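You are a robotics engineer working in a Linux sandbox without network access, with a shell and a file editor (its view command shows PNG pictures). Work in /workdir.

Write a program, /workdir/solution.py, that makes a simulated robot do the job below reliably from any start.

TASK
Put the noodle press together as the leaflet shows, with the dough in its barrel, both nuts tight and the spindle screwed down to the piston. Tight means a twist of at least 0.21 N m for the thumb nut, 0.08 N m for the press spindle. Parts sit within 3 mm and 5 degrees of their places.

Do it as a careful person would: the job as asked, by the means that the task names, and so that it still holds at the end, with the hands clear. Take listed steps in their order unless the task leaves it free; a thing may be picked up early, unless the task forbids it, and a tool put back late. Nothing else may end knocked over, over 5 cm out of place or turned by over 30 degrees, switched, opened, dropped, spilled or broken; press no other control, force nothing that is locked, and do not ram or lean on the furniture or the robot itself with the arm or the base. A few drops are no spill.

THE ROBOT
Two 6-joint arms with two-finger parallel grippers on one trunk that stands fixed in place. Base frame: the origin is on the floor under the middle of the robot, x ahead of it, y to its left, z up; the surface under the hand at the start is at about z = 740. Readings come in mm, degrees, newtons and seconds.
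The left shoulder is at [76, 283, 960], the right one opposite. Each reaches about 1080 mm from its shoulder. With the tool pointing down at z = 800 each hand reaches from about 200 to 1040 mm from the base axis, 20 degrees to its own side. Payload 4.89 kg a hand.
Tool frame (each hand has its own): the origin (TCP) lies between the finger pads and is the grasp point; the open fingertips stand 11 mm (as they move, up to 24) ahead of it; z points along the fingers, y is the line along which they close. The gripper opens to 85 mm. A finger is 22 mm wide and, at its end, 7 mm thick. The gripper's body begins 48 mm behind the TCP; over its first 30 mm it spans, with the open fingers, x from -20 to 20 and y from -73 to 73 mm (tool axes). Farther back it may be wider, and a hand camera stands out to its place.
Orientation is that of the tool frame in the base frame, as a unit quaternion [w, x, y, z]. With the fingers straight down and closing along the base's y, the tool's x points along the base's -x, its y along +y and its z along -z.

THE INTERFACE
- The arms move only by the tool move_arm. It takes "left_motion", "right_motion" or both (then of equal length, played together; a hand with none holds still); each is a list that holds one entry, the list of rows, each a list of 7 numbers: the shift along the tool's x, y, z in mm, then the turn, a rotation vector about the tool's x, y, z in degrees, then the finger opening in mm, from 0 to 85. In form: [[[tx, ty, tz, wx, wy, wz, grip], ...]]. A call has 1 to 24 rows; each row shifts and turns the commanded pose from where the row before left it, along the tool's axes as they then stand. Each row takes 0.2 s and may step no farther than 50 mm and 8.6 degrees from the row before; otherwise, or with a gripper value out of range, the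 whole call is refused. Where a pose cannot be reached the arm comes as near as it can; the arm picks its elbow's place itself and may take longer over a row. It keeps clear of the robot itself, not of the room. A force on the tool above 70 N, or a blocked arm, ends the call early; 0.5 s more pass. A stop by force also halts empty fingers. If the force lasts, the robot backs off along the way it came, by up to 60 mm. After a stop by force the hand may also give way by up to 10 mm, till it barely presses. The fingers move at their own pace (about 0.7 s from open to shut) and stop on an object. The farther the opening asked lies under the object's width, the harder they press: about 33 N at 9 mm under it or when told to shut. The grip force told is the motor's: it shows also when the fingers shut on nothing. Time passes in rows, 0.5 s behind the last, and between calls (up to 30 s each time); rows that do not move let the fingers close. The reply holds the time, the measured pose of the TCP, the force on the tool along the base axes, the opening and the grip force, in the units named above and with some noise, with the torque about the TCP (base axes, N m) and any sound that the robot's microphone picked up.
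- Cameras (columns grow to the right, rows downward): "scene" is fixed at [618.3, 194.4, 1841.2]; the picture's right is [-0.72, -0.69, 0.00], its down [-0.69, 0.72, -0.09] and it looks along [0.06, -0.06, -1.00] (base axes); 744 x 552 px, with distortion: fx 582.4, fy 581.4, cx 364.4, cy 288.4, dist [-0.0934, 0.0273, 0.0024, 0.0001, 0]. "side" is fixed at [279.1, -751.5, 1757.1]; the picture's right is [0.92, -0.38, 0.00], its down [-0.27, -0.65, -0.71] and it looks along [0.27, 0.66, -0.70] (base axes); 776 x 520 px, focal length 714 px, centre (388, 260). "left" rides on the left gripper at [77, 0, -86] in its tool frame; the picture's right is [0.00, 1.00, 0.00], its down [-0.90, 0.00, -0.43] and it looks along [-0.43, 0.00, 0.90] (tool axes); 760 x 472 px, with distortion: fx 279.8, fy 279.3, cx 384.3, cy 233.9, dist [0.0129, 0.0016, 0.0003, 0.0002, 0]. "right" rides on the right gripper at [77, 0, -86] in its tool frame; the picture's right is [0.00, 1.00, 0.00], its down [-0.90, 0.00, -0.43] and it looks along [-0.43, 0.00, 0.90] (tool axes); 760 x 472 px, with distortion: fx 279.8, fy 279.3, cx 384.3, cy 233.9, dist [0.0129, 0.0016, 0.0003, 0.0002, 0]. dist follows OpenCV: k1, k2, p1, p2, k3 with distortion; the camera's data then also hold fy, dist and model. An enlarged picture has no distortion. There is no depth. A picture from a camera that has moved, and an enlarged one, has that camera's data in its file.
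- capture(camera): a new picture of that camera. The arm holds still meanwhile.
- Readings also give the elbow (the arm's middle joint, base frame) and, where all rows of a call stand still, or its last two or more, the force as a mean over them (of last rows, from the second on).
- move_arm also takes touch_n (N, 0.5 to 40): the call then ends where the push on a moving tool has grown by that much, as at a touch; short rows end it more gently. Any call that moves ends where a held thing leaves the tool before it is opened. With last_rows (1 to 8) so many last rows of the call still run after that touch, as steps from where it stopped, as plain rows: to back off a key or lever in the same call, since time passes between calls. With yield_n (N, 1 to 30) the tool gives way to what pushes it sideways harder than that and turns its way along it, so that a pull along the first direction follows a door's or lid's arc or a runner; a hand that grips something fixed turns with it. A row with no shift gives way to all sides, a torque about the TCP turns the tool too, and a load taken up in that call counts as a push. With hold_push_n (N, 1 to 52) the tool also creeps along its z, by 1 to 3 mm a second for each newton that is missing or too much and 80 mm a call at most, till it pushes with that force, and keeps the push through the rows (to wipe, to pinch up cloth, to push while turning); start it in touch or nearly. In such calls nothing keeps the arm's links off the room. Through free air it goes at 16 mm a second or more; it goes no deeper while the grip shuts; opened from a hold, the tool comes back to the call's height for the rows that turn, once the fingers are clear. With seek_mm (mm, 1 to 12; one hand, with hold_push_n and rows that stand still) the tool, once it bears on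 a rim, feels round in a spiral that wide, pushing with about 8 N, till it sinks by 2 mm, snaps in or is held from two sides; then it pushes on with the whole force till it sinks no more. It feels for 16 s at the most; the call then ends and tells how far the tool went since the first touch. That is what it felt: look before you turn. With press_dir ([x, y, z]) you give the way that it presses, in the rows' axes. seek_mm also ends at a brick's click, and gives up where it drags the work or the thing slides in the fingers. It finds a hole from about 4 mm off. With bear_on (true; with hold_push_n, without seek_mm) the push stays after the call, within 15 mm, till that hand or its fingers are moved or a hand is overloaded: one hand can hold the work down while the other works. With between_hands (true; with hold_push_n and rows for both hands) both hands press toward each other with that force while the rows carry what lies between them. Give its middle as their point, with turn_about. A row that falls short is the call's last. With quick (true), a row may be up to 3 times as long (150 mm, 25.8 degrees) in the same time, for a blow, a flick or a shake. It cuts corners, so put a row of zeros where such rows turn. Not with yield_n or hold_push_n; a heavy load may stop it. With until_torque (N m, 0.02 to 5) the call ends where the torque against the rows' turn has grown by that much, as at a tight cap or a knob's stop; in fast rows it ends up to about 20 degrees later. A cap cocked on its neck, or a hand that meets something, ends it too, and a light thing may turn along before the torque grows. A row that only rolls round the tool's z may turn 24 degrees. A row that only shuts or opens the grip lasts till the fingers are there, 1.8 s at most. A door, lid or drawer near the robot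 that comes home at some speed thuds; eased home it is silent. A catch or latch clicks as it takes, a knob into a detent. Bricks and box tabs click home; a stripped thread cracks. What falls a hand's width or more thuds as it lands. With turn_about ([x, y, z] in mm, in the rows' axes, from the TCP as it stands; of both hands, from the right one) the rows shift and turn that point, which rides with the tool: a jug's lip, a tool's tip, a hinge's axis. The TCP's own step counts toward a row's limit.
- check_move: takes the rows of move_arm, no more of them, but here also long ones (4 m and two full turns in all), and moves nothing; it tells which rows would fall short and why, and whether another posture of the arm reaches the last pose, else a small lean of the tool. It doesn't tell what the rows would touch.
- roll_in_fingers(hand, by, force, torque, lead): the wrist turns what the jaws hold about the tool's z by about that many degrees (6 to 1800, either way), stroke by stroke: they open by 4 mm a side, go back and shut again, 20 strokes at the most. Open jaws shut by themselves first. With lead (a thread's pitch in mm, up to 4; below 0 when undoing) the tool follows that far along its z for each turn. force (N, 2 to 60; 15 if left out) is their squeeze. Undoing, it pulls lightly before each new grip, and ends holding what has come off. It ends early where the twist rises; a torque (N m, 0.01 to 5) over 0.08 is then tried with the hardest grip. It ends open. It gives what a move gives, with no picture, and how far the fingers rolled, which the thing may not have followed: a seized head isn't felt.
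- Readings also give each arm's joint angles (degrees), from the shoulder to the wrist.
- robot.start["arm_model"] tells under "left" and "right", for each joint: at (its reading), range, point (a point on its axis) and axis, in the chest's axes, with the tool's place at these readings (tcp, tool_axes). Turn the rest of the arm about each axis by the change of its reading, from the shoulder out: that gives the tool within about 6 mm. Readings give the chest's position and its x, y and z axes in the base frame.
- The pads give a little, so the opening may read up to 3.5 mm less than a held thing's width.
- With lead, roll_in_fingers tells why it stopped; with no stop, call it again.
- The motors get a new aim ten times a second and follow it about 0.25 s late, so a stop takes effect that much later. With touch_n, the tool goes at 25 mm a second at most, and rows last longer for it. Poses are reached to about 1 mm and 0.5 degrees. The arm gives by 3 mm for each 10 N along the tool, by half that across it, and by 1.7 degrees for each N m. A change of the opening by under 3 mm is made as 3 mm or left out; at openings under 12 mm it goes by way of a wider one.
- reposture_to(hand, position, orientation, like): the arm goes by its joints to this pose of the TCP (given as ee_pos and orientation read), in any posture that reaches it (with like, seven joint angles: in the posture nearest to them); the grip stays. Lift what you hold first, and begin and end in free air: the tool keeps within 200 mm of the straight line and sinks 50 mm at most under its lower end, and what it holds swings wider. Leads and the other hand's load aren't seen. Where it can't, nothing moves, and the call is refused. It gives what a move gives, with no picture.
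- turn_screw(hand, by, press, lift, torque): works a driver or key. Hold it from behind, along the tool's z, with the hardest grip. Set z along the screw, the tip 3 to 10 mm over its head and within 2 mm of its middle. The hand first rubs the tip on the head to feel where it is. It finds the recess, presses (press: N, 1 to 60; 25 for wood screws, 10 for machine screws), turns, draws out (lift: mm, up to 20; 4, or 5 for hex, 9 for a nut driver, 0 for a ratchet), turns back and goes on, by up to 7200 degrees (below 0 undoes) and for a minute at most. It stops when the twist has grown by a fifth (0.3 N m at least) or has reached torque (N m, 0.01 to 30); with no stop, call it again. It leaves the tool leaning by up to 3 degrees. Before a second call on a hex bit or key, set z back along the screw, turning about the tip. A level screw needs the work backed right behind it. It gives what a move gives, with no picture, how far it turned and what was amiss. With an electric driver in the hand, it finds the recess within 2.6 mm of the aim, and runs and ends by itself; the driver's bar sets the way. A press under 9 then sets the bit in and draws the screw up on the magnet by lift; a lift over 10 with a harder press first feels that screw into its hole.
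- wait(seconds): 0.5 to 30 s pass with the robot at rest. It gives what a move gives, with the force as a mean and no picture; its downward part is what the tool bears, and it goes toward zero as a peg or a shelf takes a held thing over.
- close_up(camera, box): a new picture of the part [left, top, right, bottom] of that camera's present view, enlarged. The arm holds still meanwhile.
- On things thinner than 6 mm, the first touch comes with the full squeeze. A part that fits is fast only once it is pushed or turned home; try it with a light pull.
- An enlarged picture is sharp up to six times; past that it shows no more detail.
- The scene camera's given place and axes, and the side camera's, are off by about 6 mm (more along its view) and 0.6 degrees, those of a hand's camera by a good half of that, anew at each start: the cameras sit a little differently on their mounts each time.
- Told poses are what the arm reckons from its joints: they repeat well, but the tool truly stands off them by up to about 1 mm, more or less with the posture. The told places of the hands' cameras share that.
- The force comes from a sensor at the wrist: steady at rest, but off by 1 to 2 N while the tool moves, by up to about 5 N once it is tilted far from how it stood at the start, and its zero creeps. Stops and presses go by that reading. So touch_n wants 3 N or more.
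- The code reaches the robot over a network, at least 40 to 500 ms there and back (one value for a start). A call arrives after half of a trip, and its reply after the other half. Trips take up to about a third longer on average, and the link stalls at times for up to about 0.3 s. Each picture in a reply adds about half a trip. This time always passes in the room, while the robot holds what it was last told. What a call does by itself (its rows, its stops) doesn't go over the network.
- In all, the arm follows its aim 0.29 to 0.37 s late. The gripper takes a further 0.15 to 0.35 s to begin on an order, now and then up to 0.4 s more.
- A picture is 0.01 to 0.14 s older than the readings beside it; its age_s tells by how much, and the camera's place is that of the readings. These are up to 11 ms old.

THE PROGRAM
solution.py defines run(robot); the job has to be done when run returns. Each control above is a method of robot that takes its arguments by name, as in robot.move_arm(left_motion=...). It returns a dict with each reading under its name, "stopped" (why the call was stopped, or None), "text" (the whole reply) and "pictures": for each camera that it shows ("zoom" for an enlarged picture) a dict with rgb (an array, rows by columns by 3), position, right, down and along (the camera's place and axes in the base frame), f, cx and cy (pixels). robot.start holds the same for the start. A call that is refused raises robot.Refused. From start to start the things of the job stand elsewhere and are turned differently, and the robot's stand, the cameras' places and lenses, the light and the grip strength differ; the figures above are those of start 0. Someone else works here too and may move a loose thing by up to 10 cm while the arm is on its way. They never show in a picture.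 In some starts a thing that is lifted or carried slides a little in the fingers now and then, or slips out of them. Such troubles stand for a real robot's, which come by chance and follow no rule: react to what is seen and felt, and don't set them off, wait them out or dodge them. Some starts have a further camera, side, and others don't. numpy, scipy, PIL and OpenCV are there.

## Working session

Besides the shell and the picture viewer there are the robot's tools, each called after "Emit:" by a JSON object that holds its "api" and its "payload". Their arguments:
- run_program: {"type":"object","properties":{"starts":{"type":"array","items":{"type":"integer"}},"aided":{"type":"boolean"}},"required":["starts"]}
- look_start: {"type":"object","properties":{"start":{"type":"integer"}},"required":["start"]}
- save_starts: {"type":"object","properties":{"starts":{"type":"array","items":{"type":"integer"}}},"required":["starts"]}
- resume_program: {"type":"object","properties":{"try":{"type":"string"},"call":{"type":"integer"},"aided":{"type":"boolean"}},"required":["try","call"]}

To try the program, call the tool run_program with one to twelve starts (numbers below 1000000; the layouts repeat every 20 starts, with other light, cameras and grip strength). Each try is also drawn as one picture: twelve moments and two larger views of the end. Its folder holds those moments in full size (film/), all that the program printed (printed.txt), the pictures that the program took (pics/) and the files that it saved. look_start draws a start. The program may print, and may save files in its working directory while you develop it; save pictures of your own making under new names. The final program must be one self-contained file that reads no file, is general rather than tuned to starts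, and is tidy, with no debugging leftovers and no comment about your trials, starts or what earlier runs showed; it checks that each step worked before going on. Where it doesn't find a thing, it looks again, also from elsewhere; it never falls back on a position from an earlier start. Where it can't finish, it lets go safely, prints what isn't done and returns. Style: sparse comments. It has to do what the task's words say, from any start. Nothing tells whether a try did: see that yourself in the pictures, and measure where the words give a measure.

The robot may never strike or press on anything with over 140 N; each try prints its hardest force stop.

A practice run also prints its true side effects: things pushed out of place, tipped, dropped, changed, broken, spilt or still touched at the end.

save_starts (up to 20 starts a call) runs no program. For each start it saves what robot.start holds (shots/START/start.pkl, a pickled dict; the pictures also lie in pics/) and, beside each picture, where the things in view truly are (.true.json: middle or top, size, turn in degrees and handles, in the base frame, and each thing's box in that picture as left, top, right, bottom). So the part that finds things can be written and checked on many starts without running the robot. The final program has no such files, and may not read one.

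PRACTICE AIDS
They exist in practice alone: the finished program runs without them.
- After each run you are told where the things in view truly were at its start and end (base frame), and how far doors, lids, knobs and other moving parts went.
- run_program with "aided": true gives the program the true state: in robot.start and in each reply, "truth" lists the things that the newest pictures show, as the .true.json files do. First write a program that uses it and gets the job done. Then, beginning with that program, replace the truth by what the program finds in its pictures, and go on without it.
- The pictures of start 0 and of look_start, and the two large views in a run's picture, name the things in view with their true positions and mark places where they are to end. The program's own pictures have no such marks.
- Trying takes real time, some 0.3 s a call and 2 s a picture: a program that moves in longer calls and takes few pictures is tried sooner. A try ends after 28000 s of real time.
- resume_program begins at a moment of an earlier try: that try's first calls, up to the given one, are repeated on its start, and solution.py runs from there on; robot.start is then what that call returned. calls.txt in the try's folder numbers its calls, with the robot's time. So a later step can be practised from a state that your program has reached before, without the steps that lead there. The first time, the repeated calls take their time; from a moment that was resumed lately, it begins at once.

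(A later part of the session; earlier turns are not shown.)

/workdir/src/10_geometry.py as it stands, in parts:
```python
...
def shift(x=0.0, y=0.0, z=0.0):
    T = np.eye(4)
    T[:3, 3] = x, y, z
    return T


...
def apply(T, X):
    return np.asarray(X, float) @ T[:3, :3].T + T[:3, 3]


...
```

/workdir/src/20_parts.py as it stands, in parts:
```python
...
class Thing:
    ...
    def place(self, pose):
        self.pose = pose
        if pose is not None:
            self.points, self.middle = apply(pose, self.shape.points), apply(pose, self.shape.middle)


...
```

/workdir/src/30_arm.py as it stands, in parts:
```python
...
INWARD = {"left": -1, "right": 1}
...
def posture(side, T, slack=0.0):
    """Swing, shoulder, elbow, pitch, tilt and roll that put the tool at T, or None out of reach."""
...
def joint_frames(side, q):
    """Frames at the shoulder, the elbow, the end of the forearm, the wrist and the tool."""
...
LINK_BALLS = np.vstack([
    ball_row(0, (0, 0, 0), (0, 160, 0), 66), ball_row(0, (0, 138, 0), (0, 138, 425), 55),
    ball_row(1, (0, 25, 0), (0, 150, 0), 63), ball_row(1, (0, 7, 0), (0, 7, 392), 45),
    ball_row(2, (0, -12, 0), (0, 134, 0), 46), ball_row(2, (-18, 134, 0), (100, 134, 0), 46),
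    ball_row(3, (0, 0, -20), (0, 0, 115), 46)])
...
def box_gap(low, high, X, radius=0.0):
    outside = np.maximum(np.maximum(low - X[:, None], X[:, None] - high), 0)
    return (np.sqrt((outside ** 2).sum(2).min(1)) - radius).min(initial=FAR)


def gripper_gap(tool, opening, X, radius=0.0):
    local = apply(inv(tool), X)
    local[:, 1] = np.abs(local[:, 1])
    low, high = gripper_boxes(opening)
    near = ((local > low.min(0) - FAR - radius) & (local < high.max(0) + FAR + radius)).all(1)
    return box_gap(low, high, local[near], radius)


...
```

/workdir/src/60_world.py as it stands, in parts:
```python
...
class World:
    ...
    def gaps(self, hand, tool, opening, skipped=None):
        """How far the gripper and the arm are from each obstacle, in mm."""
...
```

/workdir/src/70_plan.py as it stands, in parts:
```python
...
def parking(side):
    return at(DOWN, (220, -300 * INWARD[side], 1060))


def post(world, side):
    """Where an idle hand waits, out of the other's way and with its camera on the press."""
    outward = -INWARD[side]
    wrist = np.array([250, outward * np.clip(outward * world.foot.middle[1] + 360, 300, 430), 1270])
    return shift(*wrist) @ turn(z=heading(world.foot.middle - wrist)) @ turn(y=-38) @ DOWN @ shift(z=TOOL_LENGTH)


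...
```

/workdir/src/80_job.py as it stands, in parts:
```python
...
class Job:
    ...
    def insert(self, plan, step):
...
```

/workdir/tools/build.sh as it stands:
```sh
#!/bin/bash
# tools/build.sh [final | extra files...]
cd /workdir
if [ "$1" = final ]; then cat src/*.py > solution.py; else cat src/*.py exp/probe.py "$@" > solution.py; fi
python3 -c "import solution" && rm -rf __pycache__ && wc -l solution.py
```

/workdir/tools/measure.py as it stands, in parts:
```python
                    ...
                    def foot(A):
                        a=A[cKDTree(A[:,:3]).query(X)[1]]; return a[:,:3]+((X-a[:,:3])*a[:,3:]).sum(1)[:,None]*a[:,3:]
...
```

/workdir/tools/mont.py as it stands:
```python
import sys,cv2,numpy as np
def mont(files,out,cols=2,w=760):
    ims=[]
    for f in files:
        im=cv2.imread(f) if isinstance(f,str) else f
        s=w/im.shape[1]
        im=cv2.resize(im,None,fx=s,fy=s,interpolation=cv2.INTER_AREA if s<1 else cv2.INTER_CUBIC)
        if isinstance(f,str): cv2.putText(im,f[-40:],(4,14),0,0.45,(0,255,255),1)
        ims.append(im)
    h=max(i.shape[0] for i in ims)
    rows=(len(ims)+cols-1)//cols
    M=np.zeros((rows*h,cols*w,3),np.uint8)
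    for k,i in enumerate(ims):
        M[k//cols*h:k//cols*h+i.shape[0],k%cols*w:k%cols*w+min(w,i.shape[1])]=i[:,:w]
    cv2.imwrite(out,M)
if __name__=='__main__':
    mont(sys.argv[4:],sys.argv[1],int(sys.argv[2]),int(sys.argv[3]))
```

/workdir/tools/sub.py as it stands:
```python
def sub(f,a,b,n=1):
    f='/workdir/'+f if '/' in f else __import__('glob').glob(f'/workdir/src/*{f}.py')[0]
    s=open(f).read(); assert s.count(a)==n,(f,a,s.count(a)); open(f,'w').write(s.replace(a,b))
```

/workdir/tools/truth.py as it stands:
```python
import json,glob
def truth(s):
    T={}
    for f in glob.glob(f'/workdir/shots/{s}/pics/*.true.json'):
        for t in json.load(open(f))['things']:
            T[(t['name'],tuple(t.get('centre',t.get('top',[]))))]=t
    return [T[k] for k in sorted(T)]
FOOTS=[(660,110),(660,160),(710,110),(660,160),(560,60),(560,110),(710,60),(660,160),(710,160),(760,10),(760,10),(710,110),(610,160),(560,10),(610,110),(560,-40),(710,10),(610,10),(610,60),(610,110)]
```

```bash
cd /workdir && cat > /tmp/a.py <<'E'
import sys,re,collections; sys.path.insert(0,'/workdir/tools')
from dev import *
np.set_printoptions(precision=0)
C=sum([pickle.load(open(f,'rb')) for f in glob.glob('/workdir/runs/015*/check.pkl')],[])
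import types
rows=[]
for side,T,q,r in C:
    t=r['text']; c='ok' if 'every' in t else 'body' if 'body' in t else 'arm' if 'other arm' in t else 'x'
    hs=[types.SimpleNamespace(side=s,pose=parking(s)) for s in INWARD]; w=World(None,hs); w.height=0
    g=w.gaps([h for h in hs if h.side==side][0],T,60).min()
    F=joint_frames(side,q); m=np.array([1,-INWARD[side],1])
    rows.append((c,g,q*[m[1],1,1,1,m[1],m[1]],T[:3,3]*m,apply(F[1],[0,138*INWARD[side],0])*m,F[3][:3,3]*m,t))
print(collections.Counter((r[0],bool(r[1]>1.5)) for r in rows))
for r in sorted(rows,key=lambda r:(r[0],r[2][0])):
    if r[0]!='ok' and r[1]>1.5: print(r[0],round(r[1]),'q',r[2],'tcp',r[3],'elb',r[4],'wr',r[5],re.findall(r'short by (\S+)',r[6]), r[6][20:150] if r[0]=='x' else '')
E
python3 /tmp/a.py
```

```text
Counter({('ok', True): 1110, ('ok', False): 156, ('body', False): 68, ('arm', False): 45, ('body', True): 21})
body 9 q [-77.  58. 109. -60.  47.  83.] tcp [ 246. -194.  804.] elb [   7.   36. 1183.] wr [ 41. -95. 887.] ['73.0'] 
body 29 q [-62.  60. 105. 117.  42.  80.] tcp [206. 202. 786.] elb [ 111.   30. 1172.] wr [139. -15. 704.] ['51.0'] 
body 45 q [ -43.   39.  133.  -20.  -52. -104.] tcp [ 182. -137.  797.] elb [ 163.  137. 1290.] wr [275.  38. 936.] ['27.0'] 
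body 45 q [-28.   8. 156.  -6. -19. -40.] tcp [213.  97. 786.] elb [  47.  271. 1381.] wr [ 230.  178. 1013.] ['6.0'] 
body 45 q [ -3.  19. 143.  65.  35.  13.] tcp [181. 419. 815.] elb [ 190.  274. 1362.] wr [352. 269. 898.] ['16.0'] 
body 4 q [ 33. -51. 146.  10. -17.  99.] tcp [273. 312. 950.] elb [-141.  125. 1229.] wr [ 267.  395. 1178.] ['11.0'] 
body 36 q [ 41. -41. 140.  19.   5. -32.] tcp [226. 415. 959.] elb [ -59.  131. 1279.] wr [ 300.  453. 1186.] ['12.0'] 
body 45 q [ 42. -58. 133.   9. -39.  73.] tcp [ 318.  267. 1083.] elb [-115.   75. 1184.] wr [ 237.  399. 1268.] ['11.0'] 
body 7 q [ 43. -31. 150.  90. -61. 122.] tcp [ 301.  173. 1034.] elb [  -5.  170. 1324.] wr [ 242.  407. 1034.] ['16.0'] 
body 45 q [ 44. -59. 128.  -2. -40. 157.] tcp [ 338.  284. 1134.] elb [-109.   69. 1179.] wr [ 227.  394. 1320.] ['18.0'] 
body 30 q [ 45. -43. 134.  20.   3. 134.] tcp [ 226.  415. 1002.] elb [ -48.  117. 1270.] wr [ 293.  463. 1229.] ['4.0'] 
body 45 q [ 54. -52. 133.   0.   0. 155.] tcp [ 259.  464. 1040.] elb [ -28.   70. 1223.] wr [ 259.  464. 1282.] ['13.0'] 
body 30 q [ 70. -52. 151.   0.   0. -49.] tcp [238. 520. 915.] elb [  79.   60. 1224.] wr [ 238.  520. 1157.] ['33.0'] 
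body 45 q [ 78.  -9. 127. 113. -31.  47.] tcp [ 322.  416. 1191.] elb [ 181.  325. 1379.] wr [ 239.  628. 1109.] ['4.0'] 
body 45 q [ 91.  17. 149.  70.  -9. 150.] tcp [231. 448. 810.] elb [ 197.  543. 1367.] wr [191. 672. 893.] ['6.0'] 
body 45 q [ 94.  10. 138. 121. -48.  40.] tcp [ 367.  533. 1042.] elb [ 192.  504. 1379.] wr [177. 658. 959.] ['15.0'] 
body 45 q [ 99.  -4. 134. 134. -60.  68.] tcp [ 381.  592. 1142.] elb [ 201.  416. 1384.] wr [ 159.  643. 1059.] ['3.0'] 
body 45 q [100. -24. 132.  90. -38. 169.] tcp [ 337.  482. 1129.] elb [ 225.  277. 1350.] wr [ 157.  643. 1129.] ['6.0'] 
body 45 q [ 102.   38.  145.   90.   -8. -105.] tcp [226. 454. 804.] elb [ 141.  704. 1295.] wr [142. 681. 804.] ['7.0'] 
body 45 q [103.  29. 142.  90. -13. 147.] tcp [237. 489. 843.] elb [ 149.  652. 1331.] wr [133. 707. 843.] ['3.0'] 
body 45 q [108. -47. 138.  24. -33. 140.] tcp [ 287.  587. 1021.] elb [ 287.  164. 1247.] wr [ 136.  623. 1207.] ['11.0'] 
```

```bash
cd /workdir && python3 - <<'E'
import sys; sys.path.insert(0,'/workdir/tools')
from sub import sub
sub('plan','np.array([250, outward * np.clip(outward * world.foot.middle[1] + 360, 300, 430), 1270])','np.array([350, outward * np.clip(outward * world.foot.middle[1] + 400, 330, 500), 1290])')
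sub('arm','[[-120, -85, 22, -40, -68, -165], [120, 102','[[-75, -85, 22, -40, -68, -165], [75, 102')
sub('arm','JOINT_RANGE = ','BODY = np.array([[[-150, -560, 0], [-80, -80, 0]], [[150, 560, 870], [80, 80, 1500]]])\nJOINT_RANGE = ')
sub('world','''        arm.append(gripper_gap(tool, opening, centres[LINK_BALLS[:, 4] < 2], 60))
''','''        arm.append(gripper_gap(tool, opening, centres[LINK_BALLS[:, 4] < 2], 60))
        arm.append(box_gap(*BODY, ours[12:, :3], ours[12:, 3]))
''')
E
python3 /tmp/a.py; cat > /tmp/c.py <<'E'
import sys; sys.path.insert(0,'/workdir/tools')
from dev import *
for f in sorted(set(FOOTS)):
    hs=[types.SimpleNamespace(side=s) for s in INWARD]; w=World(None,hs); w.foot.place(shift(*f,740)); w.walls=[(np.array([0,1.,0]),f[1]+600)]
    for h in hs: h.pose=post(w,h.side)
    print(f,[(w.gaps(h,h.pose,85).min().round(),posture(h.side,h.pose).round()) for h in hs])
E
python3 /tmp/c.py; tools/build.sh
```

```text
Counter({('ok', True): 1005, ('ok', False): 261, ('body', False): 87, ('arm', False): 45, ('body', True): 2})
body 7 q [ 43. -31. 150.  90. -61. 122.] tcp [ 301.  173. 1034.] elb [  -5.  170. 1324.] wr [ 242.  407. 1034.] ['16.0'] 
body 45 q [ 78.  -9. 127. 113. -31.  47.] tcp [ 322.  416. 1191.] elb [ 181.  325. 1379.] wr [ 239.  628. 1109.] ['4.0'] 
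(560, -40) [(np.float64(45.0), array([ 15., -32., 129., -10., -37., -74.])), (np.float64(40.0), array([-31., -33., 126.,   3.,  38.,  95.]))]
(560, 10) [(np.float64(45.0), array([ 26., -33., 127.,  -2., -38., -87.])), (np.float64(45.0), array([-21., -33., 128.,  -5.,  38.,  82.]))]
(560, 60) [(np.float64(28.0), array([ 35., -33., 125.,   6., -38., -99.])), (np.float64(45.0), array([-11., -31., 129., -13.,  36.,  69.]))]
(560, 110) [(np.float64(21.0), array([  42.,  -31.,  124.,   10.,  -37., -107.])), (np.float64(45.0), array([ -9., -30., 129., -13.,  36.,  69.]))]
(610, 10) [(np.float64(45.0), array([ 26., -33., 128.,  -6., -38., -81.])), (np.float64(45.0), array([-21., -33., 129.,  -9.,  37.,  75.]))]
(610, 60) [(np.float64(28.0), array([ 35., -33., 126.,   2., -38., -93.])), (np.float64(45.0), array([-11., -30., 130., -16.,  35.,  63.]))]
(610, 110) [(np.float64(20.0), array([  42.,  -31.,  125.,    6.,  -38., -100.])), (np.float64(45.0), array([ -9., -30., 129., -16.,  35.,  63.]))]
(610, 160) [(np.float64(20.0), array([ 42., -31., 125.,   3., -38., -96.])), (np.float64(45.0), array([ -9., -30., 129., -14.,  36.,  66.]))]
(660, 110) [(np.float64(20.0), array([ 42., -31., 126.,   3., -38., -94.])), (np.float64(45.0), array([ -9., -29., 130., -19.,  34.,  58.]))]
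(660, 160) [(np.float64(20.0), array([ 42., -31., 126.,  -0., -38., -89.])), (np.float64(45.0), array([ -9., -29., 130., -17.,  34.,  61.]))]
(710, 10) [(np.float64(45.0), array([ 26., -33., 130., -12., -36., -69.])), (np.float64(45.0), array([-21., -32., 130., -15.,  35.,  65.]))]
(710, 60) [(np.float64(30.0), array([ 35., -33., 128.,  -5., -38., -81.])), (np.float64(45.0), array([-11., -29., 131., -22.,  32.,  53.]))]
(710, 110) [(np.float64(20.0), array([ 42., -31., 126.,  -1., -38., -89.])), (np.float64(45.0), array([ -9., -29., 130., -22.,  32.,  53.]))]
(710, 160) [(np.float64(21.0), array([ 42., -31., 127.,  -4., -38., -84.])), (np.float64(45.0), array([ -9., -29., 130., -20.,  33.,  57.]))]
(760, 10) [(np.float64(45.0), array([ 26., -32., 130., -15., -35., -65.])), (np.float64(45.0), array([-21., -32., 131., -18.,  34.,  60.]))]
1682 solution.py
```

```bash
cd /workdir && python3 - <<'E'
import sys; sys.path.insert(0,'/workdir/tools')
from sub import sub
sub('plan','+ 400, 330, 500)','+ 400, 330, 470)')
E
tools/build.sh
```

```text
1682 solution.py
```

Emit:
{"api": "run_program", "payload": {"starts": [24,38,31,25], "aided": true}}

```text
start 24: the program ran to its end; ended at 937 s after 526 calls; force stops 0; side effects: none; picture: runs/016_start24/film.png
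truly, at the start (base frame, mm): steel dish middle [380.0, -340.0, 755.0], turned -6.0 degrees; column middle [668.0, 443.0, 847.0], turned -104.0 degrees; spacer tube middle [646.0, -209.0, 787.0], turned -101.0 degrees; column middle [655.0, 390.0, 847.0], turned -104.0 degrees; spacer tube middle [691.0, -316.0, 787.0], turned -50.0 degrees; cradle plate middle [423.0, 260.0, 760.0], turned -60.0 degrees; bridge bar middle [504.0, 306.0, 767.0], turned -60.0 degrees; brass die middle [373.0, -39.0, 750.0], turned 26.0 degrees; barrel middle [513.0, -142.0, 771.0], turned -52.0 degrees; dough roll middle [530.0, -333.0, 769.0], turned -94.0 degrees; piston middle [535.0, -224.0, 758.0], turned 5.0 degrees; thumb nut middle [660.0, -42.0, 748.0], turned -45.0 degrees; thumb nut middle [436.0, -242.0, 748.0], turned 103.0 degrees; press spindle middle [699.0, 179.0, 754.0], turned 89.0 degrees; saucer middle [530.0, -333.0, 746.0], turned -94.0 degrees; plate rest middle [460.0, 281.0, 748.0], turned -60.0 degrees
truly, at the end (base frame, mm): steel dish middle [560.0, 60.0, 769.0], turned 69.0 degrees; column middle [560.0, -6.0, 853.0], turned -90.0 degrees; spacer tube middle [560.0, -5.0, 875.0], turned -41.0 degrees; column middle [560.0, 126.0, 853.0], turned -90.0 degrees; spacer tube middle [560.0, 127.0, 875.0], turned 42.0 degrees; cradle plate middle [560.0, 60.0, 824.0], turned -90.0 degrees; bridge bar middle [560.0, 59.0, 933.0], turned -90.0 degrees; brass die middle [560.0, 60.0, 830.0], turned 71.0 degrees; barrel middle [560.0, 61.0, 863.0], turned -95.0 degrees; dough roll middle [559.0, 60.0, 857.0], turned -8.0 degrees; piston middle [560.0, 60.0, 900.0], turned -56.0 degrees; thumb nut middle [469.0, -74.0, 749.0], turned -127.0 degrees;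 thumb nut middle [436.0, -242.0, 748.0], turned 103.0 degrees; press spindle middle [699.0, 179.0, 754.0], turned 89.0 degrees; plate rest middle [460.0, 281.0, 748.0], turned -61.0 degrees; saucer middle [530.0, -333.0, 746.0], turned -94.0 degrees
barrel: it slipped out of the fingers
nut: it slipped out of the fingers
nut: no grip on it is free
nut: no grip on it is free
nut: no grip on it is free
nut: no grip on it is free
nut: no grip on it is free
nut: no grip on it is free
nut: no grip on it is free
Not done: nut, nut, spindle

start 38: the program ran to its end; ended at 1516 s after 728 calls; force stops 0; side effects: none; picture: runs/016_start38/film.png
truly, at the start (base frame, mm): steel dish middle [447.0, 65.0, 755.0], turned -9.0 degrees; column middle [721.0, 401.0, 847.0], turned -78.0 degrees; spacer tube middle [629.0, -185.0, 787.0], turned -78.0 degrees; column middle [732.0, 347.0, 847.0], turned -78.0 degrees; spacer tube middle [662.0, -258.0, 787.0], turned -85.0 degrees; cradle plate middle [489.0, 318.0, 760.0], turned -103.0 degrees; bridge bar middle [579.0, 297.0, 767.0], turned -103.0 degrees; brass die middle [739.0, 118.0, 750.0], turned -6.0 degrees; barrel middle [736.0, 14.0, 771.0], turned 68.0 degrees; dough roll middle [488.0, -229.0, 769.0], turned -97.0 degrees; piston middle [428.0, -24.0, 758.0], turned 5.0 degrees; thumb nut middle [576.0, -290.0, 748.0], turned 176.0 degrees; thumb nut middle [425.0, -388.0, 748.0], turned -35.0 degrees; press spindle middle [721.0, 476.0, 754.0], turned -172.0 degrees; saucer middle [488.0, -229.0, 746.0], turned -97.0 degrees; column holder middle [735.0, 332.0, 759.0], turned -78.0 degrees
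truly, at the end (base frame, mm): steel dish middle [609.0, 60.0, 769.0], turned 7.0 degrees; column middle [610.0, -6.0, 853.0], turned -92.0 degrees; spacer tube middle [610.0, -6.0, 875.0], turned -123.0 degrees; column middle [610.0, 126.0, 853.0], turned -92.0 degrees; spacer tube middle [610.0, 127.0, 875.0], turned -8.0 degrees; cradle plate middle [610.0, 60.0, 824.0], turned -90.0 degrees; bridge bar middle [609.0, 60.0, 933.0], turned -90.0 degrees; brass die middle [609.0, 60.0, 830.0], turned 10.0 degrees; barrel middle [609.0, 61.0, 863.0], turned 38.0 degrees; dough roll middle [610.0, 61.0, 857.0], turned -45.0 degrees; piston middle [610.0, 61.0, 900.0], turned 50.0 degrees; thumb nut middle [610.0, 126.0, 942.0], turned 52.0 degrees; thumb nut middle [610.0, -6.0, 942.0], turned 33.0 degrees; press spindle middle [609.0, 60.0, 964.0], turned -179.0 degrees; saucer middle [488.0, -228.0, 746.0], turned -97.0 degrees; plate rest middle [531.0, 309.0, 748.0], turned -103.0 degrees
dough: the fingers missed it
dough: it caught on something
nut: the nut is not where it seemed to be
The noodle press is put together.

start 31: the program ran to its end; ended at 1123 s after 620 calls; force stops 0; side effects: none; picture: runs/016_start31/film.png
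truly, at the start (base frame, mm): steel dish middle [551.0, 138.0, 755.0], turned 65.0 degrees; column middle [813.0, 486.0, 847.0], turned -105.0 degrees; spacer tube middle [861.0, -203.0, 787.0], turned -109.0 degrees; column middle [798.0, 433.0, 847.0], turned -105.0 degrees; spacer tube middle [855.0, -126.0, 787.0], turned -68.0 degrees; cradle plate middle [516.0, 301.0, 760.0], turned -91.0 degrees; bridge bar middle [609.0, 299.0, 767.0], turned -91.0 degrees; brass die middle [541.0, -356.0, 750.0], turned 103.0 degrees; barrel middle [837.0, 127.0, 771.0], turned 156.0 degrees; dough roll middle [622.0, -198.0, 769.0], turned -72.0 degrees; piston middle [732.0, -208.0, 758.0], turned -49.0 degrees; thumb nut middle [812.0, -39.0, 748.0], turned 63.0 degrees; thumb nut middle [719.0, -320.0, 748.0], turned 33.0 degrees; press spindle middle [835.0, 301.0, 754.0], turned 51.0 degrees; saucer middle [622.0, -198.0, 746.0], turned -72.0 degrees; plate rest middle [559.0, 300.0, 748.0], turned -91.0 degrees
truly, at the end (base frame, mm): steel dish middle [710.0, 110.0, 769.0], turned 94.0 degrees; column middle [710.0, 44.0, 853.0], turned -92.0 degrees; spacer tube middle [711.0, 176.0, 875.0], turned -34.0 degrees; column middle [710.0, 176.0, 853.0], turned -92.0 degrees; spacer tube middle [710.0, 44.0, 875.0], turned -114.0 degrees; cradle plate middle [710.0, 110.0, 824.0], turned -90.0 degrees; bridge bar middle [710.0, 110.0, 933.0], turned -90.0 degrees; brass die middle [710.0, 111.0, 830.0], turned 45.0 degrees; barrel middle [710.0, 110.0, 863.0], turned -178.0 degrees; dough roll middle [708.0, 111.0, 857.0], turned -121.0 degrees; piston middle [710.0, 110.0, 900.0], turned -107.0 degrees; thumb nut middle [710.0, 176.0, 942.0], turned 107.0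 degrees; thumb nut middle [710.0, 44.0, 942.0], turned -74.0 degrees; press spindle middle [710.0, 110.0, 964.0], turned -179.0 degrees
The noodle press is put together.

start 25: the program ran to its end; ended at 1373 s after 677 calls; force stops 0; side effects: none; picture: runs/016_start25/film.png
truly, at the start (base frame, mm): steel dish middle [412.0, 69.0, 755.0], turned -6.0 degrees; column middle [602.0, 472.0, 847.0], turned -87.0 degrees; spacer tube middle [694.0, -190.0, 787.0], turned -72.0 degrees; column middle [605.0, 417.0, 847.0], turned -87.0 degrees; spacer tube middle [761.0, -257.0, 787.0], turned -70.0 degrees; cradle plate middle [410.0, 341.0, 760.0], turned -75.0 degrees; bridge bar middle [500.0, 365.0, 767.0], turned -75.0 degrees; brass die middle [381.0, -76.0, 750.0], turned -66.0 degrees; barrel middle [666.0, -134.0, 771.0], turned -95.0 degrees; dough roll middle [492.0, -235.0, 769.0], turned -94.0 degrees; piston middle [398.0, -200.0, 758.0], turned -89.0 degrees; thumb nut middle [578.0, -30.0, 748.0], turned -104.0 degrees; thumb nut middle [775.0, -154.0, 748.0], turned 47.0 degrees; press spindle middle [681.0, 174.0, 754.0], turned 145.0 degrees; saucer middle [492.0, -235.0, 746.0], turned -94.0 degrees; plate rest middle [452.0, 352.0, 748.0], turned -75.0 degrees
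truly, at the end (base frame, mm): steel dish middle [561.0, 110.0, 769.0], turned 11.0 degrees; column middle [560.0, 44.0, 853.0], turned -92.0 degrees; spacer tube middle [560.0, 43.0, 875.0], turned -10.0 degrees; column middle [560.0, 176.0, 853.0], turned -92.0 degrees; spacer tube middle [561.0, 177.0, 875.0], turned 22.0 degrees; cradle plate middle [560.0, 110.0, 824.0], turned -90.0 degrees; bridge bar middle [560.0, 110.0, 933.0], turned -91.0 degrees; brass die middle [561.0, 110.0, 830.0], turned -19.0 degrees; barrel middle [561.0, 111.0, 863.0], turned -106.0 degrees; dough roll middle [561.0, 112.0, 857.0], turned -133.0 degrees; piston middle [561.0, 111.0, 900.0], turned -150.0 degrees; thumb nut middle [560.0, 176.0, 942.0], turned -114.0 degrees; thumb nut middle [560.0, 44.0, 942.0], turned -50.0 degrees; press spindle middle [560.0, 110.0, 964.0], turned -179.0 degrees; plate rest middle [452.0, 352.0, 748.0], turned -75.0 degrees; saucer middle [492.0, -235.0, 746.0], turned -94.0 degrees
piston: the piston is not where it was
The noodle press is put together.
```

```bash
cd /workdir; ls; wc -l src/* exp/* tools/*; ls runs | tail -20
```

```text
exp
pics
runs
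shots
solution.py
src
start0
tools
view
   255 src/10_geometry.py
   113 src/20_parts.py
   107 src/30_arm.py
   278 src/40_vision.py
   124 src/50_hand.py
   222 src/60_world.py
   197 src/70_plan.py
   317 src/80_job.py
    72 exp/lib0.py
    69 exp/probe.py
     5 tools/build.sh
    33 tools/dev.py
    55 tools/measure.py
    66 tools/mock.py
    17 tools/mont.py
    13 tools/ortho.py
    42 tools/replay.py
     7 tools/show.py
     3 tools/sub.py
    23 tools/survey_test.py
     8 tools/truth.py
  2026 total
013_start30
013_start31
013_start32
013_start33
013_start34
013_start35
013_start36
013_start37
013_start38
013_start39
014_start24
014_start25
014_start31
014_start38
015_start24
015_start25
016_start24
016_start25
016_start31
016_start38
```

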